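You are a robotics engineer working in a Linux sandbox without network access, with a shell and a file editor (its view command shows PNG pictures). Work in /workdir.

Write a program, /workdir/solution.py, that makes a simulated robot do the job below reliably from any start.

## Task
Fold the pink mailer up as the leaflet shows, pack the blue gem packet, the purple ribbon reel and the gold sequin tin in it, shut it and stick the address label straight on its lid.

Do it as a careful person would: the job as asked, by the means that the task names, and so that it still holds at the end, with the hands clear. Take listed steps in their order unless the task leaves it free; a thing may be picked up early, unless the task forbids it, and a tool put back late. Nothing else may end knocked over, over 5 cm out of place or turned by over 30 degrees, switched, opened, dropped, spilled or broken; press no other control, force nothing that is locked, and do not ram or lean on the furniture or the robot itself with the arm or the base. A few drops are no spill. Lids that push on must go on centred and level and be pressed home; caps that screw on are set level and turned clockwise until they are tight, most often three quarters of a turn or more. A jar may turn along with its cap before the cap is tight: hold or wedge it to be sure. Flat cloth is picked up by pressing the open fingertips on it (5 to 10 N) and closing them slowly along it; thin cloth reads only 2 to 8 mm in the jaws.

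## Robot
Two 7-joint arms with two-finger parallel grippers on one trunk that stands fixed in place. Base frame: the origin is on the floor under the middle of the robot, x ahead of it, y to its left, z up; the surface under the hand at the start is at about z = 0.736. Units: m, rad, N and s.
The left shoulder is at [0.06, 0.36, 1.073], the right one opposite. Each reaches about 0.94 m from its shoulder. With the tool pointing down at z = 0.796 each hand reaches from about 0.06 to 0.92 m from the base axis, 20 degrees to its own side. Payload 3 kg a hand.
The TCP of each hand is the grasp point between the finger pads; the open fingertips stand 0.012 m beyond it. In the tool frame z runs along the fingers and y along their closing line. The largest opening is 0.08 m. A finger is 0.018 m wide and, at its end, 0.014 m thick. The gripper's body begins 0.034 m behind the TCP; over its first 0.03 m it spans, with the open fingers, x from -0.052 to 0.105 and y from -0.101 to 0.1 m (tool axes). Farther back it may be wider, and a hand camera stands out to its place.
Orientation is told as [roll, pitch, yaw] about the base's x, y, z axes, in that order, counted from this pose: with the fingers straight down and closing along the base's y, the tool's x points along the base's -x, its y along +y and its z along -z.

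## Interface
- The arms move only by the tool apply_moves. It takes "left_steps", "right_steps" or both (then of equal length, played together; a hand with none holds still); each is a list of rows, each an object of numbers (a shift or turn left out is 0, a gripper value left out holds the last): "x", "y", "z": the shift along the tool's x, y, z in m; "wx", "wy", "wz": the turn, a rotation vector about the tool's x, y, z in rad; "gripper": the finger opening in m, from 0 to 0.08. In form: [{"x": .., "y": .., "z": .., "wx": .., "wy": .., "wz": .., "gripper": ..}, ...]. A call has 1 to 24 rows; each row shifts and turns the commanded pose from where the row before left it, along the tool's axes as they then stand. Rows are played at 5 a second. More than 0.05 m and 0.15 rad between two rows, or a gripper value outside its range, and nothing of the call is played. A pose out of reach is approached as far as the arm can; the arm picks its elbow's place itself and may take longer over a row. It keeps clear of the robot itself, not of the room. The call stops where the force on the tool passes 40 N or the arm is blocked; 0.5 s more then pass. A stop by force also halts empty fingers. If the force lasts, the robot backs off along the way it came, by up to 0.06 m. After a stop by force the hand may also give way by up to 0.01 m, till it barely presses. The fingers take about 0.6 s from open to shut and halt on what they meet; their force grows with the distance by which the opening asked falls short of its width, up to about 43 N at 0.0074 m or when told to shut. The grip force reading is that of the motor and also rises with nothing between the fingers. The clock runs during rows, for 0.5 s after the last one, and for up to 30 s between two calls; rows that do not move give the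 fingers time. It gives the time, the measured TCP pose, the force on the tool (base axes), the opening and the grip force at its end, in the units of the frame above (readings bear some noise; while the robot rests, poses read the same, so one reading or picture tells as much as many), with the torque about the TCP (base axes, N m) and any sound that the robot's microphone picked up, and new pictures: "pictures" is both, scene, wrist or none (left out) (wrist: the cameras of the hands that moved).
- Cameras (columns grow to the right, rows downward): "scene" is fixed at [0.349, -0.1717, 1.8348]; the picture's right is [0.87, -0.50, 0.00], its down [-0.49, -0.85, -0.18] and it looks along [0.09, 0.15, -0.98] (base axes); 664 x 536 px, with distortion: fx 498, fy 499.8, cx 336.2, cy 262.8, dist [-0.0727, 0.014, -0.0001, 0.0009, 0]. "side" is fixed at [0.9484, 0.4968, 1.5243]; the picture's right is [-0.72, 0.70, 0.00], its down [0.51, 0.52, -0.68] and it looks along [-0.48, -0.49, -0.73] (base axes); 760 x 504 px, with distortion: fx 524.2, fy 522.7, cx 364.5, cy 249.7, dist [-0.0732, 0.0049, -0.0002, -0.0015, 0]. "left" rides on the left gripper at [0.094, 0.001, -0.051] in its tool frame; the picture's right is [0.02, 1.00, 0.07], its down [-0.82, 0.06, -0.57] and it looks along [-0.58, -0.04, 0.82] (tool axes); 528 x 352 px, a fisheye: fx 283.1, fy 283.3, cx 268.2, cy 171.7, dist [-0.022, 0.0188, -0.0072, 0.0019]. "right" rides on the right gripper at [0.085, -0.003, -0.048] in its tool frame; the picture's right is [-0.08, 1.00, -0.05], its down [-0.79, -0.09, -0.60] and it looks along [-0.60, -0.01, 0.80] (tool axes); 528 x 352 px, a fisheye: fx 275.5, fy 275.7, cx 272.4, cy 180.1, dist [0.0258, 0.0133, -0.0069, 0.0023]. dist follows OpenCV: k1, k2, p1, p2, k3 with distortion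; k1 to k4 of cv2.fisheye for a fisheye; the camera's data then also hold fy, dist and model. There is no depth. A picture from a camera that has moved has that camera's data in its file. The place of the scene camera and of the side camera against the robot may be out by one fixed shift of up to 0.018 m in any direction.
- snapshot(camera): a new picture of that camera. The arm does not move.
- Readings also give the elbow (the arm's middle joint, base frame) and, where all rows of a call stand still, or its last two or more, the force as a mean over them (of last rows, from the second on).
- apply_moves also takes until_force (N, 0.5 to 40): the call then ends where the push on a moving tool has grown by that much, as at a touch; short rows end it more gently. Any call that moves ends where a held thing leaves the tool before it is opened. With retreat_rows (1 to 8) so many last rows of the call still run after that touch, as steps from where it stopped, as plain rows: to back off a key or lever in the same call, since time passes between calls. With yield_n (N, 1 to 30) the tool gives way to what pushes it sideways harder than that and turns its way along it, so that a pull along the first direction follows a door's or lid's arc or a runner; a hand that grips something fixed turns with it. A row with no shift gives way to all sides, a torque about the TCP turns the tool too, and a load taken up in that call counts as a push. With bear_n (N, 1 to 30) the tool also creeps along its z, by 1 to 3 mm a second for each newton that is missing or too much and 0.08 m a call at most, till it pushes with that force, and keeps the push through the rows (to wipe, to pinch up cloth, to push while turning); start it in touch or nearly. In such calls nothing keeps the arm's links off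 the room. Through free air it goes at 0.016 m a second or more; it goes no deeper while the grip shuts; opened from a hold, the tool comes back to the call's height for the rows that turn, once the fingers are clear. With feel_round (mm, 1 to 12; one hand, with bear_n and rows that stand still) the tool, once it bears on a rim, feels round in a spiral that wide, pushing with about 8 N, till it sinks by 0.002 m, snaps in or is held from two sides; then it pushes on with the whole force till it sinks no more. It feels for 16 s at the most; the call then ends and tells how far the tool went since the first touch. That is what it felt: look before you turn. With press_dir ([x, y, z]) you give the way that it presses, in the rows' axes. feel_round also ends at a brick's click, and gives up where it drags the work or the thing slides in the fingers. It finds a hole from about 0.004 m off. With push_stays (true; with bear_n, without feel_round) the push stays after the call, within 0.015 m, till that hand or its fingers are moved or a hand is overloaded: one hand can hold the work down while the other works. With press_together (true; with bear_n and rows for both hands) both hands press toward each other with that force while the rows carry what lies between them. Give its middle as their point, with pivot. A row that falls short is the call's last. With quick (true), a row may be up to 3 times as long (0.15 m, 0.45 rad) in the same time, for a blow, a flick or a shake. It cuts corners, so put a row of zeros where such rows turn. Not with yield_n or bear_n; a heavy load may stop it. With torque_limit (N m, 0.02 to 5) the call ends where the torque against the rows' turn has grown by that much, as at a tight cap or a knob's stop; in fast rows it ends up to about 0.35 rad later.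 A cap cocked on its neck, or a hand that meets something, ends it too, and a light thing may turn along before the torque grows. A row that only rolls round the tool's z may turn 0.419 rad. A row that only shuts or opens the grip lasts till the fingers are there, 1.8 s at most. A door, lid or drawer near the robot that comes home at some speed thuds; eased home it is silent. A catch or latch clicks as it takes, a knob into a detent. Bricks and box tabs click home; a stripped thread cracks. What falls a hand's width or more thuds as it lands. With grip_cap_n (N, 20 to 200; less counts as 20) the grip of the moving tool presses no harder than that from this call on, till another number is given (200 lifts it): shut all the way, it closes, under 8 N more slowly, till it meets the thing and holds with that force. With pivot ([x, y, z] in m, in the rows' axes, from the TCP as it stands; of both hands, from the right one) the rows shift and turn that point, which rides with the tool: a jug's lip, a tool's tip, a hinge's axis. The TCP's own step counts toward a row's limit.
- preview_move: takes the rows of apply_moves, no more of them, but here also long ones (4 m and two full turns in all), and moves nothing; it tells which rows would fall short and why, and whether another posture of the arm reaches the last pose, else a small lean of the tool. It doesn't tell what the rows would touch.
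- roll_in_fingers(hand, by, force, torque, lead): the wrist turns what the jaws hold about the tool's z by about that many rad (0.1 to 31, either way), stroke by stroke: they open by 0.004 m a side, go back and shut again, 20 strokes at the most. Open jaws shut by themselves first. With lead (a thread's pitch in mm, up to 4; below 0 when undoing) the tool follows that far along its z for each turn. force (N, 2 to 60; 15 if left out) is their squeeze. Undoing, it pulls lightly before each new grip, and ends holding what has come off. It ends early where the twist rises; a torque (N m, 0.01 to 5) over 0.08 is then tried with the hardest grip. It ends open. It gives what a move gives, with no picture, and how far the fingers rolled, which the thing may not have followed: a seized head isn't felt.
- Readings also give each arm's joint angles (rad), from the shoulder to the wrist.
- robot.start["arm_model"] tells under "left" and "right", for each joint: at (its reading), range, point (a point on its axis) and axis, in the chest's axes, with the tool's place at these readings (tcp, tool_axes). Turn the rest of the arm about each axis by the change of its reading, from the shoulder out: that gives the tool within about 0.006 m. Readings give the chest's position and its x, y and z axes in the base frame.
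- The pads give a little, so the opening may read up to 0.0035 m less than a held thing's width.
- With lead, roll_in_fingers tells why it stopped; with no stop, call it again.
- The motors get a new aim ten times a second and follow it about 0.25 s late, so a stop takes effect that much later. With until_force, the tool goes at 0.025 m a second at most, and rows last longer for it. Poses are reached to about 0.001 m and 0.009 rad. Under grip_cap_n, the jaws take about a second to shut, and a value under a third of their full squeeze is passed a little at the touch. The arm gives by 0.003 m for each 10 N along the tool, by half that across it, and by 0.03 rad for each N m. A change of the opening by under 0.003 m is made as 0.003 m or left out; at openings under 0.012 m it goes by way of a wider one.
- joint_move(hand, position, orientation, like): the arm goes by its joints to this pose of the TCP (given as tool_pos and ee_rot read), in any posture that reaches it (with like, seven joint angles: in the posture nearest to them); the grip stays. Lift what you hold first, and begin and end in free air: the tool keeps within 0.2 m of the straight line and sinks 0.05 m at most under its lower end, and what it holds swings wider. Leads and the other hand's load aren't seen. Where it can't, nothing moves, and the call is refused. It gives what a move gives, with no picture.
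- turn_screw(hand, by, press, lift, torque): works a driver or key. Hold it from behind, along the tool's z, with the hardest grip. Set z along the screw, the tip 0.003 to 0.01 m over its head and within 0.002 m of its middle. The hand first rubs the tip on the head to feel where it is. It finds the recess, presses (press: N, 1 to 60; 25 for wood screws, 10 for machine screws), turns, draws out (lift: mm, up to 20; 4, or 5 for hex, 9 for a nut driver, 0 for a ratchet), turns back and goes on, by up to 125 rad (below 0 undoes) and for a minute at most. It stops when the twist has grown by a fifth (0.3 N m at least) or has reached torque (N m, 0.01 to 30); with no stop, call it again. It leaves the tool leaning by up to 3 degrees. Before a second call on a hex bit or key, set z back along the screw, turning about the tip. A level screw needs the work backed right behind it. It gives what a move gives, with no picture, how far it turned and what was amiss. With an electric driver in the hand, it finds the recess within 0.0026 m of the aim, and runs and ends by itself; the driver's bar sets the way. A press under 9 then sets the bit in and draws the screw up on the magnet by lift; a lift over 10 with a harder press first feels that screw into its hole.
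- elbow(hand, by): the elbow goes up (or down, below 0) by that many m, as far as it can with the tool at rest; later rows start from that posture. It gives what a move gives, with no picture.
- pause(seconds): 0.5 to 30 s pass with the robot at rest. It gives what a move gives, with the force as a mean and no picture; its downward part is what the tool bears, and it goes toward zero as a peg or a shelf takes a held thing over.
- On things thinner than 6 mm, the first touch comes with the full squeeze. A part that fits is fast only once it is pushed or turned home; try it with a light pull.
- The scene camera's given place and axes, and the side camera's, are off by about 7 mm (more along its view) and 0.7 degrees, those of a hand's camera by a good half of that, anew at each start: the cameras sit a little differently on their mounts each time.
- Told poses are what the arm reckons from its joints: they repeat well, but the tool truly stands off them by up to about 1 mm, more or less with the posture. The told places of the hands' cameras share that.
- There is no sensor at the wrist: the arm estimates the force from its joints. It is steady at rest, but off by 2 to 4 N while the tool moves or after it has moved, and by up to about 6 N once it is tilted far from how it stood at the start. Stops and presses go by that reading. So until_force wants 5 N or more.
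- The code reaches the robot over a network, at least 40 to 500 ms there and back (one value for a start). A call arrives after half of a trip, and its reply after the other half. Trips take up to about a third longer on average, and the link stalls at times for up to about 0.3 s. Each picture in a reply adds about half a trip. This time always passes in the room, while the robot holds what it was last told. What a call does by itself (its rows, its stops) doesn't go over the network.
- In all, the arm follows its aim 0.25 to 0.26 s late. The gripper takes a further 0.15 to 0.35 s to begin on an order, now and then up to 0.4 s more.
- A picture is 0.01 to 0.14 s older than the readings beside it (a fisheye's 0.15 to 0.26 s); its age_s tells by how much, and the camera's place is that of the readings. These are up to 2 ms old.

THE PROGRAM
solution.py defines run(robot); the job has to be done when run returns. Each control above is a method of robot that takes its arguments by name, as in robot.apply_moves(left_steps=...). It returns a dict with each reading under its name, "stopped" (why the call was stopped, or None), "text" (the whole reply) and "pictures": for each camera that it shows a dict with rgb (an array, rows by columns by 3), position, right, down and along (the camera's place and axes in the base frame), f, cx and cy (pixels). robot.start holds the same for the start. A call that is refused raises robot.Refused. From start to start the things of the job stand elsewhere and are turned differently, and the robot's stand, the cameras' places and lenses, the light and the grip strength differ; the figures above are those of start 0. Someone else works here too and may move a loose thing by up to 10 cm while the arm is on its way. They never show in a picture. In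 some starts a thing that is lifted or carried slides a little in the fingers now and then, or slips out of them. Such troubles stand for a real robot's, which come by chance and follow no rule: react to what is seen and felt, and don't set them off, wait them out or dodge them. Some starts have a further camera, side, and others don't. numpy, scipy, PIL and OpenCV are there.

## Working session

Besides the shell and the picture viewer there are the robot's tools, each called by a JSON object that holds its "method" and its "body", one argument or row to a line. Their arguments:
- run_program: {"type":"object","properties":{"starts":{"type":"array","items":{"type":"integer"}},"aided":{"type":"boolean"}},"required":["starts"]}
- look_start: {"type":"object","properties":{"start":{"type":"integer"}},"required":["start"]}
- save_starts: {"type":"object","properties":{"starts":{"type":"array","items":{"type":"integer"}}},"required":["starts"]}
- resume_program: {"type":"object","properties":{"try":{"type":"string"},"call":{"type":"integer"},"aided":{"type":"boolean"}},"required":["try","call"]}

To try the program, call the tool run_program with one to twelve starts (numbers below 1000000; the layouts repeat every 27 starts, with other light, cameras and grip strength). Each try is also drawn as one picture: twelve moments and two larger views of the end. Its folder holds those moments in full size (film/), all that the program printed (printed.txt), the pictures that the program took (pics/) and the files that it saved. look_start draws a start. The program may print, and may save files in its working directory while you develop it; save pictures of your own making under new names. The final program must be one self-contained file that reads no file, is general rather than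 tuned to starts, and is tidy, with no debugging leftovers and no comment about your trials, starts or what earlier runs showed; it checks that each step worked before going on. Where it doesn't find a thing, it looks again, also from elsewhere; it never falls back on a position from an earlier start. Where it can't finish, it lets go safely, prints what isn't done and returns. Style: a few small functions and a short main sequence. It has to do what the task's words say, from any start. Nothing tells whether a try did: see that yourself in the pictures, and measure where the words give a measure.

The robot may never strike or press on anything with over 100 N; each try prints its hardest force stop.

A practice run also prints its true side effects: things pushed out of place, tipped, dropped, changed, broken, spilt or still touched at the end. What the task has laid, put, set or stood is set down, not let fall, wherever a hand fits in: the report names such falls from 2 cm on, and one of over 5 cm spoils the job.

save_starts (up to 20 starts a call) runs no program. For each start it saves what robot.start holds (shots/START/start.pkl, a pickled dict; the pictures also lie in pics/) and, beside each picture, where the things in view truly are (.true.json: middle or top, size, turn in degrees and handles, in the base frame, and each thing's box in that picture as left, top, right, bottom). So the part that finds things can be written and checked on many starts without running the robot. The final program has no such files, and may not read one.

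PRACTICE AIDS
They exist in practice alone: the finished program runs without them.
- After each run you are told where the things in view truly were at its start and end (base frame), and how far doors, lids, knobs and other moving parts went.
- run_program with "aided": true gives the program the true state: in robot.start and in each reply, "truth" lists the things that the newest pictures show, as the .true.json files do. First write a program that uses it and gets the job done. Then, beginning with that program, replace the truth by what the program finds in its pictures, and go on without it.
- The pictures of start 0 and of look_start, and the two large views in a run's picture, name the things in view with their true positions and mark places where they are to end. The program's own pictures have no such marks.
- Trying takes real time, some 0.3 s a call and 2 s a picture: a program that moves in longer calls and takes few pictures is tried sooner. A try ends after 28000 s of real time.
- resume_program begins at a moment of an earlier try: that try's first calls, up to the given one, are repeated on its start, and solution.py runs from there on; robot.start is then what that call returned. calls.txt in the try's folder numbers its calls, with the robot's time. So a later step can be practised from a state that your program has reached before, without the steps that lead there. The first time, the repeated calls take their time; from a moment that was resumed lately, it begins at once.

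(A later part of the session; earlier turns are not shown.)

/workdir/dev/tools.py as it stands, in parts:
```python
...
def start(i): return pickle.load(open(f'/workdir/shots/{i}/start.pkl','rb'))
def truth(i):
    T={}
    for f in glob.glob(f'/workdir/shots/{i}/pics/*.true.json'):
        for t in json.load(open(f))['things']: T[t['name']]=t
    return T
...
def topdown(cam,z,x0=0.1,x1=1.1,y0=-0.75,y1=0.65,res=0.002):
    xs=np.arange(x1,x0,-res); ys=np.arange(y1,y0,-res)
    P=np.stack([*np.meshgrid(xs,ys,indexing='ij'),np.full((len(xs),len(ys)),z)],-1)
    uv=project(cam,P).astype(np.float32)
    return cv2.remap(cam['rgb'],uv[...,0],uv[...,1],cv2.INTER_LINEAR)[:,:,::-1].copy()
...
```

```bash
cd /workdir && cat src/see.py dev/offline.py dev/v2lib.py
```

```text
def box(x0, x1, y0, y1):
    return [(x0, y0), (x1, y0), (x1, y1), (x0, y1)]


def mirrored(half):
    return half + [(-x, y) for x, y in half[::-1]]


def blank():
    """The panels of the flat mailer in mm: parent, a point of the crease, the crease's direction, outline."""
    ear = [(85, 54.5), (132.5, 54.5), (132.5, 94.7), (108, 109), (85, 110.3)]
    wing = [(77, 116), (90, 118), (103, 125), (118, 140), (131, 163), (130, 187), (77, 206)]
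    panels = {"base": (None, (0, 0), X, box(-88.2, 88.2, -51.5, 51.5)),
              "front": ("base", (0, -51.5), -X, mirrored([(6, -102), (12, -112.3), (85, -112.3), (85, -51.5)])),
              "back": ("base", (0, 51.5), X, box(-85, 85, 51.5, 112.7)),
              "lid": ("back", (0, 112.7), X, box(-77, 77, 112.7, 212.2)),
              "tuck": ("lid", (0, 212.2), X, mirrored([(73, 212.2), (72.5, 250), (67, 261), (57, 267.4)]))}
    for hand, s in zip(HANDS, (-1, 1)):
        for name, parent, outline in (("front ear", "front", [(x, -y) for x, y in ear]), ("back ear", "back", ear), ("wing", "lid", wing),
                                      ("outer", "base", box(88.2, 149.3, -52.8, 52.8)),
                                      ("top", hand + " outer", box(149.3, 156.1, -49, 49)),
                                      ("inner", hand + " top", [(156.1, -48.6), (215.5, -46), (215.5, 46), (156.1, 48.6)])):
            panels[f"{hand} {name}"] = parent, (s * outline[0][0], 0), -s * Y, [(s * x, y) for x, y in outline]
    return panels


def rim(outline, pitch=6):
    """Points along an outline, clear of its corners, with their outward normals."""
    corners = np.float32(outline)
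    sense = np.sign(cv2.contourArea(corners, True))
    rows = []
    for p, q in zip(corners, np.roll(corners, -1, 0)):
        along = unit(q - p)
        for t in np.linspace(0, 1, 2 + int(np.linalg.norm(q - p) / pitch))[1:-1]:
            rows.append([(*(p + t * (q - p)), 0, 1), (sense * along[1], -sense * along[0], 0, 0)])
    return np.array(rows)


PANELS = blank()
OUTLINES = [rim(p[3]) for p in PANELS.values()]
CORNERS = [np.array([(*np.add(p, t * np.subtract(q, p)), 0, 1) for p, q in zip(o, o[1:] + o[:1]) for t in np.arange(4) / 4])
           for *_, o in PANELS.values()]


def placed(frame, angles):
    """For each panel, the matrix that takes its middle plane from the flat blank to the base frame."""
    T = {None: np.c_[frame.M / 1000, frame.P(0, 0, 1.5)]}
    for name, (parent, (x, y), axis, _) in PANELS.items():
        A, R = T[parent][:, :3], cv2.Rodrigues(axis * np.radians(angles.get(name, 0)))[0]
        T[name] = np.c_[A @ R, T[parent][:, 3] + (A - A @ R) @ (x, y, 0)]
    return np.array([T[name] for name in PANELS])


def sample(image, px):
    px = np.float32(px)
    return cv2.remap(image, px[..., 0], px[..., 1], cv2.INTER_LINEAR)


def chroma(rgb):
    """Red and blue against green, as logarithms."""
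    log = np.log(rgb + 8)
    return log[..., 0::2] - log[..., 1:2]


class Shot:
    """A picture of a hand's camera, with its colours balanced and its place corrected."""

    def __init__(self, eyes, hand, told, pose, opening):
        self.eyes, self.hand, self.told, self.pose = eyes, hand, told, pose
        rows, columns = np.indices(told["rgb"].shape[:2])
        self.free = np.float32(np.hypot(columns - told["cx"], rows - told["cy"]) < told["f"])
        for s in (-1, 1):
            finger = [(x, s * (opening * 500 + y), z) for x in (-13, 13) for y, z in ((-4, 15), (19, 15), (45, -20), (45, -45), (-4, -45))]
            cv2.fillConvexPoly(self.free, cv2.convexHull(np.int32(project(told, pose[0] + np.dot(finger, pose[1].T) / 1000))), 0)
        self.free = cv2.erode(self.free, np.ones((15, 15)))
        self.balance()

    def balance(self):
        self.rgb = cv2.GaussianBlur(np.float32(self.told["rgb"] * self.eyes.gain[self.hand]), (0, 0), 0.7)
        self.chroma = chroma(self.rgb)
        self.pink = self.chroma.sum(2) / PINK.sum()

    def camera(self, mount=None):
        mount = self.eyes.mount[self.hand] if mount is None else mount
        R = self.pose[1]
        tilt = cv2.Rodrigues(R @ np.radians(mount[3:]))[0]
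        return dict(self.told, position=self.told["position"] + R @ mount[:3] / 1000, **{k: tilt @ self.told[k] for k in ("right", "down", "along")})


PINK = np.float32((0.25, 0.095))


def from_above(shots, image, f, half, pitch):
    """What each shot shows on the plane of f, as a map whose columns run along its x, and how far it shows it."""
    x, y = np.meshgrid(*(np.arange(-h, h + pitch / 2, pitch) for h in half))
    pts = f.O + (x[..., None] * f.M[:, 0] + y[..., None] * f.M[:, 1]) / 1000
    pxs = [project(s.camera(), pts) for s in shots]
    return np.array([sample(image(s), px) for s, px in zip(shots, pxs)]), np.array([sample(s.free, px) > 0.99 for s, px in zip(shots, pxs)]), pts


def blend(maps, shown):
    shown = shown.reshape(shown.shape + (1,) * (maps.ndim - 3))
    return np.float32((maps * shown).sum(0) / np.maximum(shown.sum(0), 1))


def best_match(picture, pts, pitch, parts, yaws):
    """The place and turn at which a pattern of weighted outlines, each painted over those before, fits a map best."""
    r = int(max(np.linalg.norm(o, axis=1).max() for o, _ in parts) / pitch) + 1
    picture = np.pad(picture, r)
    found = []
    for yaw in yaws:
        pattern = np.zeros((2 * r + 1, 2 * r + 1), np.float32)
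        for outline, weight in parts:
            cv2.fillPoly(pattern, [np.int32(16 * (np.dot(outline, turn(Z, yaw)[:2, :2].T) / pitch + r))], weight, shift=4)
        _, score, _, (column, row) = cv2.minMaxLoc(cv2.matchTemplate(picture, pattern / abs(pattern).sum(), cv2.TM_CCORR))
        found.append((score, Frame(pts[row, column], turn(Z, yaw))))
    return max(found, key=lambda f: f[0])


def find_steps(image, px, normals, reach):
    """Where the image falls most steeply along each normal, with its values before and after."""
    t = np.arange(-reach - 3, reach + 3.1, 0.5)
    profile = sample(image, px[:, None] + t[:, None] * normals[:, None])
    fall = -gaussian_filter1d(profile, 2, axis=1, order=1)
    i, rows = 6 + (fall * np.exp(-(t / reach / 2) ** 2))[:, 6:-6].argmax(1), np.arange(len(px))
    before, peak, after = (fall[rows, i + k] for k in (-1, 0, 1))
    shift = t[i] + np.clip((after - before) / np.maximum(2 * peak - before - after, 1e-9), -1, 1) / 4
    return px + shift[:, None] * normals, profile[rows, i - 6], profile[rows, i + 6]


def silhouette(cam, T, scale=1):
    mask = np.zeros([int(n * scale) for n in cam["rgb"].shape[:2]], np.uint8)
    px = np.int32(16 * ((project(cam, np.vstack([c @ t.T for c, t in zip(CORNERS, T)])) + 0.5) * scale - 0.5))
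    for polygon in np.split(px, np.cumsum([len(c) for c in CORNERS])[:-1]):
        cv2.fillPoly(mask, [polygon], 1, shift=4)
    return mask


def card_edges(shot, T, reach):
    """Points of the model's silhouette, paired with where the pink ends in the picture; also the share that was found."""
    cam = shot.camera()
    panel = np.repeat(np.arange(len(T)), [len(o) for o in OUTLINES])
    flat, outward = np.vstack(OUTLINES).transpose(1, 0, 2)
    p, out, face = np.einsum("nij,nj->ni", T[panel], flat), np.einsum("nij,nj->ni", T[panel], outward), T[panel, :, 2]
    sight = (cam["position"] - p) / np.linalg.norm(cam["position"] - p, axis=1)[:, None]
    facing = (face * sight).sum(1) * 1000
    flat[:, 2] = 0.8 * np.sign(facing)
    p = p + flat[:, 2:3] * face
    px = project(cam, p)
    normals = (project(cam, p + np.cross(out, face) * 1000) - px)[:, ::-1] * (1, -1)
    normals *= (np.sign((normals * (project(cam, p + out) - px)).sum(1)) / (np.linalg.norm(normals, axis=1) + 1e-9))[:, None]
    probes = px[:, None] + np.array([-4, -2, 2.5, 4, 6])[:, None] * normals[:, None]
    inside = sample(silhouette(cam, T), probes) > 0
    seen = (inside == (1, 1, 0, 0, 0)).all(1) & (sample(shot.free, probes) > 0.99).all(1) & (abs(facing) > 0.1)
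    edge, before, after = find_steps(np.minimum(shot.pink, 1.3), px, normals, reach)
    ok = seen & (before > 0.6) & (after < 0.5) & (before - after > 0.45)
    return (panel[ok], flat[ok], edge[ok], normals[ok]), seen.sum()


def edge_errors(cam, T, edges):
    panel, flat, edge, normals = edges
    return ((project(cam, np.einsum("nij,nj->ni", T[panel], flat)) - edge) * normals).sum(1)


def solve(errors, spread):
    """The small changes, in units of their spread, that best remove the errors, of which some may be wild."""
    def residuals(v):
        e = errors(v * spread)
        return np.r_[np.sign(e) * np.sqrt(np.log1p((e / 0.7) ** 2)), 1.5 * v]
    return least_squares(residuals, np.zeros(len(spread)), method="lm", diff_step=1e-4, ftol=1e-4).x * spread


class Mailer:
    """The mailer's place and the angles of its creases, kept up to date from pictures."""

    def __init__(self, frame):
        self.frame = frame
        self.angles = dict.fromkeys(PANELS, 0.0)

    def changed(self, shift=(0, 0, 0), creases=(), by=()):
        return self.frame.sub(*shift), {**self.angles, **{c: self.angles[c] + d for c, d in zip(creases, by)}}

    def search(self, shots, play, reach):
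        """Coarse fit: shift, turn and bend the model in turn, so that it covers the pink in the pictures."""
        def cover(state):
            T = placed(*state)
            return sum((silhouette(s.camera(), T, 0.5) * w).sum() for s, w in zip(shots, weights))
        weights = [cv2.resize(s.free * np.interp(s.pink, (0.4, 0.7), (-0.5, 1)), None, fx=0.5, fy=0.5, interpolation=cv2.INTER_AREA) for s in shots]
        steps = np.linspace(-1, 1, 9)
        for size, share in ((reach, 0.01), (reach / 2, 1), (12, 0.5), (6, 0.25)):
            for way in np.diag([size, size, size / 3]):
                self.frame, self.angles = max((self.changed(t * way) for t in steps), key=cover)
            for crease in (c for c in play if play[c] >= 5):
                best = max(steps * 2 * share, key=lambda t: cover(self.changed(creases=[crease], by=[t * play[crease]])) - 3 * abs(t))
                self.angles[crease] += best * play[crease]

    def fit(self, shots, play):
        """Fine fit of the model's silhouette to the edges of the pink; gives the share of it that then lies on them."""
        start, change = Mailer(self.frame), np.zeros(3 + len(play))
        start.angles = self.angles

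        def errors(v):
            T = placed(*start.changed(v[:3], play, v[3:]))
            return np.concatenate([edge_errors(s.camera(), T, e) + BLUR for s, (e, _) in zip(shots, edges)])
        for reach in (10, 5, 3):
            edges = [card_edges(s, placed(self.frame, self.angles), reach) for s in shots]
            change = solve(errors, np.r_[10, 10, 4, list(play.values())])
            self.frame, self.angles = start.changed(change[:3], play, change[3:])
        return (abs(errors(change)) < 1.5).sum() / max(40, sum(n for _, n in edges))


BLUR = 0.3
"""Pictures of a run with the hand's pose and the truth."""
import sys,glob,json,importlib.util
sys.path.insert(0,'/workdir/dev')
import numpy as np, cv2
from scipy.spatial.transform import Rotation as Rot
from tools import loadcam,start,truth
def module(*names):
    g={}
    exec(compile(''.join(open('/workdir/src/%s.py'%n).read() for n in names),'mod','exec'),g); return g
DOWN=np.diag([-1.,1,-1])
def pose(r,h): return np.array(r[h+'_tool_pos']),Rot.from_euler('xyz',r[h+'_ee_rot']).as_matrix()@DOWN
def pictures(run):
    d=glob.glob('/workdir/runs/%s*'%run)[0]; L=[json.loads(l) for l in open(d+'/log.txt')]
    files=[f for f in sorted(glob.glob(d+'/pics/*.png'),key=lambda f:int(f.split('/')[-1].split('_')[0])) if '/000_' not in f]; out={}; T={}; last=None
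    files=files[len(files)-sum(n=='snapshot' for n,_,_ in L):]
    for i,(n,kw,r) in enumerate(L):
        T=dict(T,**{t['name']:t for t in r.get('truth') or []})
        if 'left_tool_pos' in r: last=r
        if n=='snapshot':
            f=files.pop(0); h=kw['camera']; assert h in f
            if h!='scene': out[int(f.split('/')[-1].split('_')[0])]=dict(hand=h,told=loadcam(f),pose=pose(last,h),opening=last[h+'_gripper_width']),T,i
    return out
from offline import *
G=module('base','see'); globals().update(G); np.set_printoptions(suppress=True,linewidth=200)
def calib(run,n):
    class E: gain={h:np.ones(3) for h in HANDS}; mount={h:np.zeros(6) for h in HANDS}
    P=pictures(run); keys=list(P)[:6]; shots=[Shot(E,**P[k][0]) for k in keys]; tm=P[keys[0]][1]['pink mailer']
    st=start(n); shots+=[Shot(E,h,st['pictures'][h],pose(st,h),.08) for h in HANDS]
    for h in HANDS:
        c=np.vstack([cv2.blur(s.chroma,(7,7))[(s.free>0)&(s.rgb[...,1]>40)] for s in shots if s.hand==h]); s_=c.sum(1)
        r,b=np.exp(PINK-np.median(c[s_>np.percentile(s_,96)-.08],0)); E.gain[h]=np.array([r,1,b])
    for s in shots: s.balance()
    f=Frame(np.array(tm['centre'])-[0,0,.001],turn(Z,tm['yaw']))
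    for reach in (14,6,3):
        ed=[card_edges(s,placed(f,{}),reach) for s in shots]
        def fr(v): return Frame(f.P(*v[:3]),f.M@turn(Z,v[3]))
        def err(v):
            T=placed(fr(v),{}); mt=dict(zip(HANDS,v[5:].reshape(2,6)))
            return np.concatenate([edge_errors(s.camera(mt[s.hand]),T,e[0])+v[4] for s,e in zip(shots,ed)])
        v=solve(err,np.r_[20,20,.01,5,.5,[3,3,5,.4,.4,.4]*2]); e=err(v); f=fr(v); E.mount=dict(zip(HANDS,v[5:].reshape(2,6)))
    print(run,((f.O-tm['centre'])@f.M*1000).round(1),round(f.yaw-tm['yaw'],2),v[4:].round(2),np.median(abs(e)).round(2))
    if __name__!='__main__': return E
    out=[]
    for s,(e,_) in zip(shots,ed):
        cam=s.camera(); d=rays(cam,e[2]-v[4]*e[3]); q=cam['position']+d*((f.O[2]+(1.5+e[1][:,2:3])/1000-cam['position'][2])/d[:,2:]); q=((q-f.O)@f.M*1000)[:,:2]
        A=np.vstack(OUTLINES); nn=A[[np.abs(A[:,0,:2]-p).sum(1).argmin() for p in e[1][:,:2]],1,:2]
        tan=((d@f.M)[:,:2]*nn).sum(1)/-d[:,2]
        out.append(np.c_[e[0],e[1][:,:2],nn,((q-e[1][:,:2])*nn).sum(1),tan])
    return np.vstack(out)
```

```bash
cd /workdir && cat dev/v1.py dev/v4.py dev/tools.py dev/mock.py dev/res dev/mont.py; ls runs | tail -12; ls runs/068*/pics | tr '\n' ' '
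```

```text
from offline import *
import time
globals().update(module('base','see'))
class E: gain={h:np.ones(3) for h in HANDS}; mount={h:np.zeros(6) for h in HANDS}
P=pictures(sys.argv[1]); keys=list(P)[:6]; shots=[Shot(E,**P[k][0]) for k in keys]; tm=P[keys[0]][1]['pink mailer']
for h in HANDS:
    c=np.vstack([cv2.blur(s.chroma,(7,7))[(s.free>0)&(s.rgb[...,1]>40)] for s in shots if s.hand==h]); s_=c.sum(1)
    r,b=np.exp(PINK-np.median(c[s_>np.percentile(s_,96)-.08],0)); E.gain[h]=np.array([r,1,b])
for s in shots: s.balance()
t0=time.time()
maps,shown,pts=from_above(shots,lambda s:np.clip(2*s.pink-1,-1,1),Frame((.55,0,.74),np.eye(3)),(450,600),4)
sc,f=best_match(blend(maps,shown),pts,4,[(box(-235,235,-130,285),-1)]+[(p[3],1) for p in PANELS.values()],range(0,360,4)); print(sc,f.O,f.yaw,tm['centre'],tm['yaw'],time.time()-t0)
for it,reach in enumerate((14,8,4,3,3,3)):
    zs=10
    if it>=4: f.O[2]=tm['foot_top_z'][0]; zs=.01
    ed=[card_edges(s,placed(f,{}),reach) for s in shots]
    def fr(v): return Frame(f.P(*v[:3]),f.M@turn(Z,v[3]))
    def err(v):
        T=placed(fr(v),{}); mt=dict(zip(HANDS,v[5:].reshape(2,6)))
        return np.concatenate([edge_errors(s.camera(mt[s.hand]),T,e[0])+v[4] for s,e in zip(shots,ed)])
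    v=solve(err,np.r_[20,20,zs,5,.5,[3,3,3,.4,.4,.4]*2]); e=err(v); f=fr(v); E.mount=dict(zip(HANDS,v[5:].reshape(2,6)))
    print(reach,f.O.round(4),round(f.yaw,2),v[4:].round(2),len(e),sum(x[1] for x in ed),np.median(abs(e)).round(2),round(time.time()-t0,1))
# residual outline
im=np.full((1000,1100,3),255,np.uint8)
for p in PANELS.values(): cv2.polylines(im,[np.int32(np.array(p[3])*(2.4,-2.4)+(550,680))],True,(200,200,200))
T=placed(f,{})
for s,(e,_) in zip(shots,ed):
    cam=s.camera(); d=rays(cam,e[2]-v[4]*e[3]); q=cam['position']+d*((f.O[2]+(1.5+e[1][:,2:3])/1000-cam['position'][2])/d[:,2:]); q=((q-f.O)@f.M*1000)[:,:2]; q=e[1][:,:2]+4*(q-e[1][:,:2])
    for x in q: cv2.circle(im,tuple(np.int32(x*(2.4,-2.4)+(550,680))),1,(255,0,0) if s.hand=='left' else (0,0,255),-1)
cv2.imwrite('/workdir/v/a.png',im)
from v2lib import *
NAMES={"front wall":"front","back wall":"back","lid":"lid","tuck flap":"tuck"}
for h in HANDS: NAMES.update({h+' '+a:h+' '+b for a,b in (("front ear","front ear"),("back ear","back ear"),("outer wall","outer"),("wall top","top"),("inner wall","inner"),("lid wing","wing"))})
E=calib('068',10); I=[]; A={}; data=[]
for run in ('068','071','073'):
  for k,(kw,T,i) in pictures(run).items():
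    A.update({v:T['pink mailer '+n]['now'] for n,v in NAMES.items() if 'pink mailer '+n in T})
    if abs(kw['pose'][0][2]-.7353-.252)>.003 or k<100 or k in (256,339): continue
    s=Shot(E,**kw); tm=T['pink mailer']; f=Frame(tm['centre'][:2]+[.735],turn(Z,tm['yaw']))
    data.append((k,s,f,dict(A),card_edges(s,placed(f,A),5)[0]))
    if k in (127,225,232,375,383,384,461,476,500):
        im=cv2.resize(np.uint8(np.clip(s.rgb*1.2,0,255))[:,:,::-1],None,fx=2,fy=2); Tm=placed(f,A); e=data[-1][-1]
        for c,t in zip(CORNERS,Tm): cv2.polylines(im,[np.int32(project(s.camera(),c@t.T)*2+1)],True,(255,255,0))
        for p in e[2]: cv2.circle(im,tuple(np.int32(p*2+1)),1,(0,255,0),-1)
        c=np.int32(np.clip(e[2].mean(0)*2,230,(1056-230,704-230))); I.append(im[c[1]-230:c[1]+230,c[0]-230:c[0]+230])
cv2.imwrite('/workdir/v/a.png',np.vstack([np.hstack(I[i:i+3]) for i in (0,3,6)]))
K=['front','back','lid','tuck','outer','top','wing','ear']
def placed2(frame,angles,w):
    T={None:np.c_[frame.M/1000,frame.P(0,0,1.5)]}
    for name,(parent,(x,y),axis,_) in PANELS.items():
        k=name.split()[-1]; d=w[K.index(k)] if k in K else 0
        A,R=T[parent][:,:3],cv2.Rodrigues(axis*np.radians(angles.get(name,0)))[0]
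        T[name]=np.c_[A@R,T[parent][:,3]+(A-A@R)@(x+d*np.sign(x),y+d*np.sign(y),w[-1])]
    return np.array([T[n] for n in PANELS])
def err(v):
    mt={h:E.mount[h]+d for h,d in zip(HANDS,v[9:21].reshape(2,6))}
    return np.concatenate([edge_errors(s.camera(mt[s.hand]),placed2(f,A,v[:9]),e)+v[21] for k,s,f,A,e in data])
for sp in ([1e-4]*21,[2]*9+[1e-4]*12,[2]*9+[1,1,1,.2,.2,.2]*2):
    v=solve(err,np.r_[sp,1]); print(dict(zip(K+['z'],v[:9].round(1).tolist())),v[9:].round(2),np.percentile(abs(err(v)),[50,90]).round(2))
import sys,pickle,json,glob,os
sys.path.insert(0,'/workdir/dev')
from lib import *
def start(i): return pickle.load(open(f'/workdir/shots/{i}/start.pkl','rb'))
def truth(i):
    T={}
    for f in glob.glob(f'/workdir/shots/{i}/pics/*.true.json'):
        for t in json.load(open(f))['things']: T[t['name']]=t
    return T
def loadcam(png):
    c=json.load(open(png[:-4]+'.json'))
    for k in ('position','right','down','along','dist'): c[k]=np.array(c[k])
    c['rgb']=cv2.imread(png)[:,:,::-1].copy()
    return c
def topdown(cam,z,x0=0.1,x1=1.1,y0=-0.75,y1=0.65,res=0.002):
    xs=np.arange(x1,x0,-res); ys=np.arange(y1,y0,-res)
    P=np.stack([*np.meshgrid(xs,ys,indexing='ij'),np.full((len(xs),len(ys)),z)],-1)
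    uv=project(cam,P).astype(np.float32)
    return cv2.remap(cam['rgb'],uv[...,0],uv[...,1],cv2.INTER_LINEAR)[:,:,::-1].copy()
def rect(cam,o,ex,ey,xr,yr,res,grid=0.01):
    xs=np.arange(xr[0],xr[1],res); ys=np.arange(yr[1],yr[0],-res)
    P=np.array(o)+xs[None,:,None]*np.array(ex)+ys[:,None,None]*np.array(ey)
    uv=project(cam,P).astype(np.float32)
    im=cv2.remap(cam['rgb'],uv[...,0],uv[...,1],cv2.INTER_CUBIC)[:,:,::-1].copy()
    if grid:
        ov=im.copy()
        for x in np.arange(np.ceil(xr[0]/grid),xr[1]/grid)*grid:
            c=int(round((x-xr[0])/res)); cv2.line(ov,(c,0),(c,9999),(255,255,0),1); 
        for y in np.arange(np.ceil(yr[0]/grid),yr[1]/grid)*grid:
            r=int(round((yr[1]-y)/res)); cv2.line(ov,(0,r),(9999,r),(255,255,0),1)
        im=cv2.addWeighted(im,.8,ov,.2,0)
        for x in np.arange(np.ceil(xr[0]/grid/2),xr[1]/grid/2)*grid*2: cv2.putText(im,'%d'%round(x*1000),(int((x-xr[0])/res)-10,12),0,0.35,(0,255,255),1)
        for y in np.arange(np.ceil(yr[0]/grid/2),yr[1]/grid/2)*grid*2: cv2.putText(im,'%d'%round(y*1000),(0,int((yr[1]-y)/res)+4),0,0.35,(0,255,255),1)
    return im
"""usage: mock.py start [x y yaw]: dry run of solution.py; prints per call clearance problems."""
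import sys,importlib.util,copy
sys.path.insert(0,'/workdir/dev')
from tools import *
from arm import *
class Mock:
    class Refused(Exception): pass
    def __init__(s,i,pose=None,verbose=False):
        s.start=start(i); T=truth(i); s.v=verbose
        if pose: T['pink mailer']['centre'][:2]=pose[:2]; T['pink mailer']['yaw']=pose[2]
        for j in range(27):
            for k,t in truth(j).items():
                if 'now' in t: T.setdefault(k,t)
        s.truth=s.start['truth']=sorted(T.values(),key=lambda t:t['name']!='pink mailer'); s.z=T['pink mailer']['foot_top_z'][0]
        s.Q={h:np.array(s.start[h+'_joint angles']) for h in HANDS}; s.G={h:.08 for h in HANDS}; s.t=0; s.n=0
        s.P={h:(np.array(s.start[h+'_tool_pos']),Rot.from_euler('xyz',s.start[h+'_ee_rot']).as_matrix()@DOWN) for h in HANDS}
        s.tag='';s.rec={}
    def reply(s,stopped=None):
        r=dict(stopped=stopped,text='time: ',time=s.t,truth=s.truth,pictures=s.start['pictures']); s.n+=1
        for h in HANDS:
            r.update({h+'_tool_pos':s.P[h][0].tolist(),h+'_ee_rot':Rot.from_matrix(s.P[h][1]@DOWN.T).as_euler('xyz').tolist(),h+'_ft_force':[0,0,0],h+'_gripper_width':max(s.G[h],.002),h+'_joint angles':s.Q[h].tolist(),h+'_gripper_force':0})
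        return r
    def note(s,err):
        d,pair,zmin,ymin,xmax=gap(s.Q,s.G); o=s.rec.setdefault(s.tag,[(9,),(9,),9,9,0,(0,)])
        s.rec[s.tag]=[min(o[0],(d,pair,s.n+1)),min(o[1],margin(s.Q)+(s.n+1,)),min(o[2],zmin-s.z),min(o[3],ymin),max(o[4],xmax-s.truth[0]['centre'][0]),max(o[5],(round(float(err),3),s.n+1))]
    def apply_moves(s,**kw):
        sim=simulate(s.Q,s.G,kw,dict(s.P))
        for k,(Q,G,err,P) in enumerate(sim):
            big=max(abs(Q[h]-s.Q[h]).max() for h in HANDS)>.03
            s.Q,s.G,s.P=Q,G,P; s.t+=.2
            if big or k==len(sim)-1: s.note(err)
            if 'until_force' in kw and abs((sim[-1][3][[h for h in HANDS if kw.get(h+'_steps')][0]][0]-sim[0][3][[h for h in HANDS if kw.get(h+'_steps')][0]][0])[2])<.002:
                if k==3: s.note(err); return s.reply('touch')
            elif 'until_force' in kw:
                h=[h for h in HANDS if kw.get(h+'_steps')][0]
                if (fingerpts(G[h])[:,:3]@P[h][1].T+P[h][0])[:,2].min()<s.z+.001: s.note(err); return s.reply('touch')
        if os.environ.get('SHOW')==s.tag: print(s.n+1,*[(h[0],np.round(s.Q[h],2).tolist()) for h in HANDS if h+'_steps' in kw],'err %.0f'%(1000*max(x[2] for x in sim)))
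        return s.reply()
    def joint_move(s,hand,position,orientation,like=None):
        s.P[hand]=np.array(position),Rot.from_euler('xyz',orientation).as_matrix()@DOWN
        s.Q[hand],e=ik(hand,like,*s.P[hand],it=60,like=np.array(like)); s.note(e); return s.reply()
    def pause(s,seconds): s.t+=seconds; return s.reply()
    def snapshot(s,camera): return s.reply()
    def report(s):
        if os.environ.get('BRIEF'):
            print(sys.argv[1:],[(k,round(float(v[3]),2)) for k,v in s.rec.items() if v[3]<-.505],*['%s:%s%s%s;'%(k,' gap%.0f%s'%(d[0]*1000,d[1]) if d[0]<.006 else '',' %.2f%s'%m[:2] if m[0]<.1 else '',' SHORT%.0f@%d'%(e[0]*1000,e[1]) if e[0]>.002 else '') for k,(d,m,z,y,x,e) in s.rec.items() if d[0]<.006 or m[0]<.1 or e[0]>.002]); return
        for k,(d,m,z,y,x,e) in s.rec.items():
            print('%-12s gap %4.0f %s@%d joint %s low %3.0f ymin %.2f leaflet %.2f%s'%(k,d[0]*1000,d[1],d[2],m,z*1000,y,x,' SHORT %s'%(e,) if e[0]>.002 else ''))
if __name__=='__main__':
    sp=importlib.util.spec_from_file_location('sol','/workdir/solution.py'); m=importlib.util.module_from_spec(sp); sp.loader.exec_module(m)
    r=Mock(int(sys.argv[1]),[float(v) for v in sys.argv[2:5]])
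    m.print=lambda *a,**k: setattr(r,'tag',a[0][2:14]) if a and str(a[0]).startswith('# ') else (r.tag=='room' and '[' in str(a[:1]) and print(a[0],end=' '))
    try: m.run(r)
    finally: r.report()
#!/usr/bin/env python
"""res START BEGIN [END]: writes src/r.py with the settings for a resumed run"""
import sys; sys.path.insert(0,'/workdir/dev')
from tools import *
T=truth(int(sys.argv[1]))
K={k:{f:T[k][f] for f in ('centre','yaw','size')} for k in ("blue gem packet","gold sequin tin","purple ribbon reel","address label") if k in T}
open('/workdir/src/r.py','w').write('\nBEGIN, END, KNOWN, TABLE = %r, %r, %r, %r\n'%(sys.argv[2],(sys.argv+[None])[3],K,T['pink mailer']['centre'][2]-.0007))
"""mont.py cols scale files... -> v/a.png"""
import sys,cv2,numpy as np
c=int(sys.argv[1]); s=float(sys.argv[2]); I=[]
for f in sys.argv[3:]:
    im=cv2.resize(cv2.imread(f),(int(528*s),int(352*s)),interpolation=cv2.INTER_AREA); cv2.putText(im,f.split('/')[-1][:5],(2,12),0,.45,(0,255,255),1); I.append(im)
I+=[I[0]*0]*(-len(I)%c)
cv2.imwrite('/workdir/v/a.png',np.vstack([np.hstack(I[i:i+c]) for i in range(0,len(I),c)]))
062_start15
063_start15
064_start15
065_start15
066_start10
067_start10
068_start10
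069_start10
070_start10
071_start10
072_start10
073_start10
000_left.json 000_left.png 000_right.json 000_right.png 000_scene.json 000_scene.png 000_side.json 000_side.png 002_left.json 002_left.png 003_right.json 003_right.png 006_left.json 006_left.png 007_right.json 007_right.png 009_left.json 009_left.png 010_right.json 010_right.png 013_scene.json 013_scene.png 015_left.json 015_left.png 017_left.json 017_left.png 032_left.json 032_left.png 035_left.json 035_left.png 072_left.json 072_left.png 075_right.json 075_right.png 095_left.json 095_left.png 096_right.json 096_right.png 127_left.json 127_left.png 128_right.json 128_right.png 163_left.json 163_left.png 164_right.json 164_right.png 197_left.json 197_left.png 198_right.json 198_right.png 225_left.json 225_left.png 232_right.json 232_right.png 235_right.json 235_right.png 238_right.json 238_right.png 256_right.json 256_right.png 
```

```bash
cd /workdir && python3 dev/mont.py 3 0.8 $(ls runs/068*/pics/0{0,1,3}*.png | grep -v 000_ | head -12); python3 -c "
from PIL import Image; print(Image.open('/workdir/v/a.png').size)"
```

```text
(1266, 1124)
```

View /workdir/v/a.png

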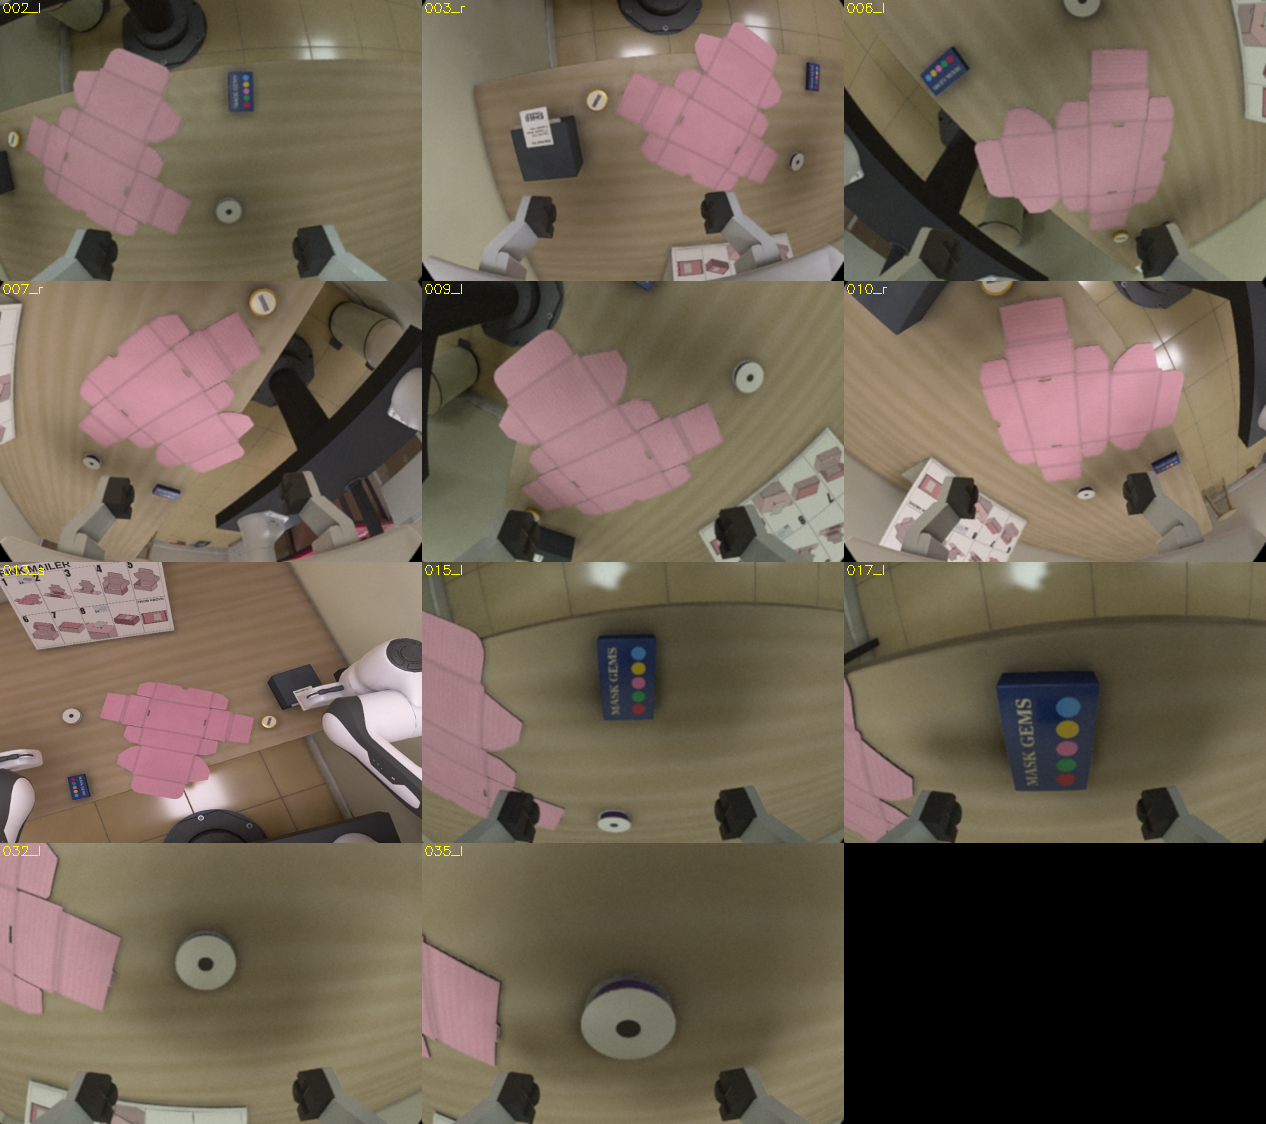

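```bash
cd /workdir/dev && python3 -c "
from tools import *
import collections
C=collections.Counter()
for i in range(27):
    T=truth(i); C.update(k for k in T if not k.startswith('pink mailer '))
    f=lambda k: ('%5.2f %5.2f'%tuple(T[k]['centre'][:2]) if k in T else '     --    ')
    s=start(i)
    print('%2d'%i,f('pink mailer'),'%4d'%T['pink mailer']['yaw'],'z%.3f'%T['pink mailer']['foot_top_z'][0],'|',f('blue gem packet'),'|',f('gold sequin tin'),'|',f('purple ribbon reel'),'|',f('address label'),'|',np.round(s['left_tool_pos'],2),np.round(s['right_tool_pos'],2),'S' if 'side' in s['pictures'] else '')
print(C); print([k for k in start(0) if not k.startswith(('left','right'))])
"
```

```text
 0  0.50  0.02  -55 z0.736 |  0.40  0.31 |  0.43 -0.31 |  0.68  0.34 |  0.43 -0.42 | [0.54 0.26 1.04] [ 0.52 -0.2   0.97] S
 1  0.53  0.04 -125 z0.744 |  0.56  0.31 |  0.43 -0.33 |  0.38  0.16 |  0.57 -0.40 | [0.58 0.18 1.06] [ 0.55 -0.19  1.01] S
 2  0.51 -0.23  161 z0.744 |  0.56  0.22 |  0.52  0.12 |  0.42 -0.56 |  0.53 -0.51 | [0.62 0.02 1.01] [ 0.41 -0.47  0.99] S
 3  0.46  0.05 -123 z0.737 |  0.39  0.31 |  0.40 -0.36 |  0.55  0.39 |  0.51 -0.32 | [0.63 0.3  1.03] [ 0.62 -0.16  1.07] S
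 4  0.49 -0.02  -90 z0.739 |  0.46  0.38 |  0.34 -0.35 |  0.43  0.30 |  0.58 -0.36 | [0.49 0.24 1.06] [ 0.56 -0.29  1.  ] S
 5  0.51 -0.02  -72 z0.749 |  0.49  0.29 |  0.75 -0.20 |  0.60  0.20 |  0.56 -0.42 | [0.63 0.3  1.09] [ 0.47 -0.21  1.05] S
 6  0.56  0.06 -159 z0.743 |  0.53  0.38 |  0.45 -0.40 |  0.64  0.30 |  0.54 -0.39 | [0.57 0.24 1.03] [ 0.62 -0.18  0.99] S
 7  0.55 -0.05 -103 z0.739 |  0.70  0.18 |  0.47 -0.32 |  0.48  0.23 |  0.62 -0.35 | [0.49 0.18 1.06] [ 0.49 -0.24  1.06] S
 8  0.58 -0.01 -111 z0.730 |  0.47  0.19 |  0.79 -0.19 |  0.51  0.26 |  0.52 -0.51 | [0.61 0.15 1.01] [ 0.5  -0.21  1.01] S
 9  0.65 -0.02  -32 z0.733 |  0.58  0.23 |  0.48  0.35 |  0.49 -0.17 |  0.61 -0.34 | [0.53 0.29 1.01] [ 0.5  -0.21  1.06] S
10  0.62 -0.01   63 z0.735 |  0.46  0.30 |  0.54 -0.26 |  0.70  0.27 |  0.58 -0.37 | [0.5  0.23 1.08] [ 0.65 -0.22  1.05] S
11  0.45 -0.04 -133 z0.741 |  0.53  0.22 |  0.42  0.14 |  0.36 -0.33 |  0.50 -0.43 | [0.65 0.22 1.  ] [ 0.59 -0.32  1.09] S
12  0.58  0.03  -48 z0.735 |  0.44  0.29 |  0.59 -0.21 |  0.55  0.23 |  0.68 -0.34 | [0.64 0.22 1.03] [ 0.61 -0.32  1.02] S
13  0.51 -0.09  -87 z0.746 |  0.51  0.18 |  0.62  0.22 |  0.51 -0.47 |  0.63 -0.41 | [0.51 0.15 1.01] [ 0.41 -0.33  1.01] S
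14  0.54 -0.20  -70 z0.743 |  0.68  0.08 |  0.53 -0.47 |  0.52  0.20 |  0.65 -0.51 | [0.48 0.05 1.  ] [ 0.56 -0.41  0.99] S
15  0.53 -0.02  -92 z0.739 |  0.58  0.26 |  0.60 -0.26 |  0.32  0.20 |  0.65 -0.38 | [0.54 0.25 1.01] [ 0.6  -0.33  1.01] S
16  0.36 -0.10  -98 z0.748 |  0.42  0.17 |  0.53  0.14 |  0.34 -0.38 |  0.47 -0.48 | [0.48 0.07 0.99] [ 0.45 -0.36  1.  ] S
17  0.52  0.03  -88 z0.741 |  0.39  0.33 |  0.47 -0.22 |  0.64  0.25 |  0.61 -0.41 | [0.49 0.21 1.06] [ 0.6  -0.21  1.  ] S
18  0.39 -0.02  -94 z0.739 |  0.44  0.28 |  0.46 -0.26 |  0.58  0.13 |  0.63 -0.31 | [0.56 0.14 0.99] [ 0.61 -0.24  1.04] S
19  0.46 -0.07  -57 z0.733 |  0.39 -0.30 |  0.54  0.35 |  0.38  0.31 |  0.50 -0.37 | [0.61 0.28 1.06] [ 0.51 -0.32  1.03] S
20  0.44 -0.03  -84 z0.739 |  0.60  0.20 |  0.45 -0.36 |  0.40  0.26 |  0.58 -0.31 | [0.58 0.2  1.08] [ 0.52 -0.26  0.98] S
21  0.55  0.06  106 z0.749 |  0.48 -0.23 |  0.50  0.33 |  0.39  0.18 |  0.69 -0.24 | [0.63 0.27 1.  ] [ 0.59 -0.25  1.01] S
22  0.55 -0.12   93 z0.749 |  0.39 -0.32 |  0.42  0.11 |  0.51  0.29 |  0.59 -0.41 | [0.55 0.17 1.01] [ 0.47 -0.35  1.02] S
23  0.57  0.06  -37 z0.747 |  0.68  0.34 |  0.54  0.38 |  0.50 -0.26 |  0.72 -0.19 | [0.51 0.34 1.01] [ 0.56 -0.11  1.01] S
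24  0.50 -0.12 -131 z0.747 |  0.44  0.13 |  0.39 -0.38 |  0.46  0.24 |  0.52 -0.46 | [0.61 0.15 1.04] [ 0.51 -0.42  1.05] S
25  0.63 -0.22  -25 z0.741 |  0.69  0.15 |  0.52 -0.49 |  0.75  0.26 |  0.63 -0.50 | [0.48 0.07 1.02] [ 0.54 -0.41  1.03] S
26  0.51 -0.11  -70 z0.744 |  0.58  0.21 |  0.32 -0.47 |  0.35  0.03 |  0.58 -0.40 | [0.59 0.11 1.05] [ 0.45 -0.38  1.05] S
Counter({'pink mailer': 27, 'blue gem packet': 27, 'purple ribbon reel': 27, 'gold sequin tin': 27, 'address label': 27, 'label feeder': 25, 'mailer leaflet': 1})
['stopped', 'text', 'time', 'chest position', 'chest axes', 'pictures', 'arm_model']
```

```bash
cd /workdir/dev && cat > s1.py <<'E'
from tools import *
I=[]
for i in range(27):
    s=start(i); z=truth(i)['pink mailer']['foot_top_z'][0]
    im=topdown(s['pictures']['scene'],z,0.1,1.1,-.75,.75,.005); cv2.putText(im,str(i),(2,14),0,.5,(0,255,255),1); I.append(im)
I.append(I[0]*0)
cv2.imwrite('/workdir/v/a.png',np.vstack([np.hstack(I[i:i+4]) for i in range(0,28,4)]))
E
python3 s1.py
```

```text
(no output)
```

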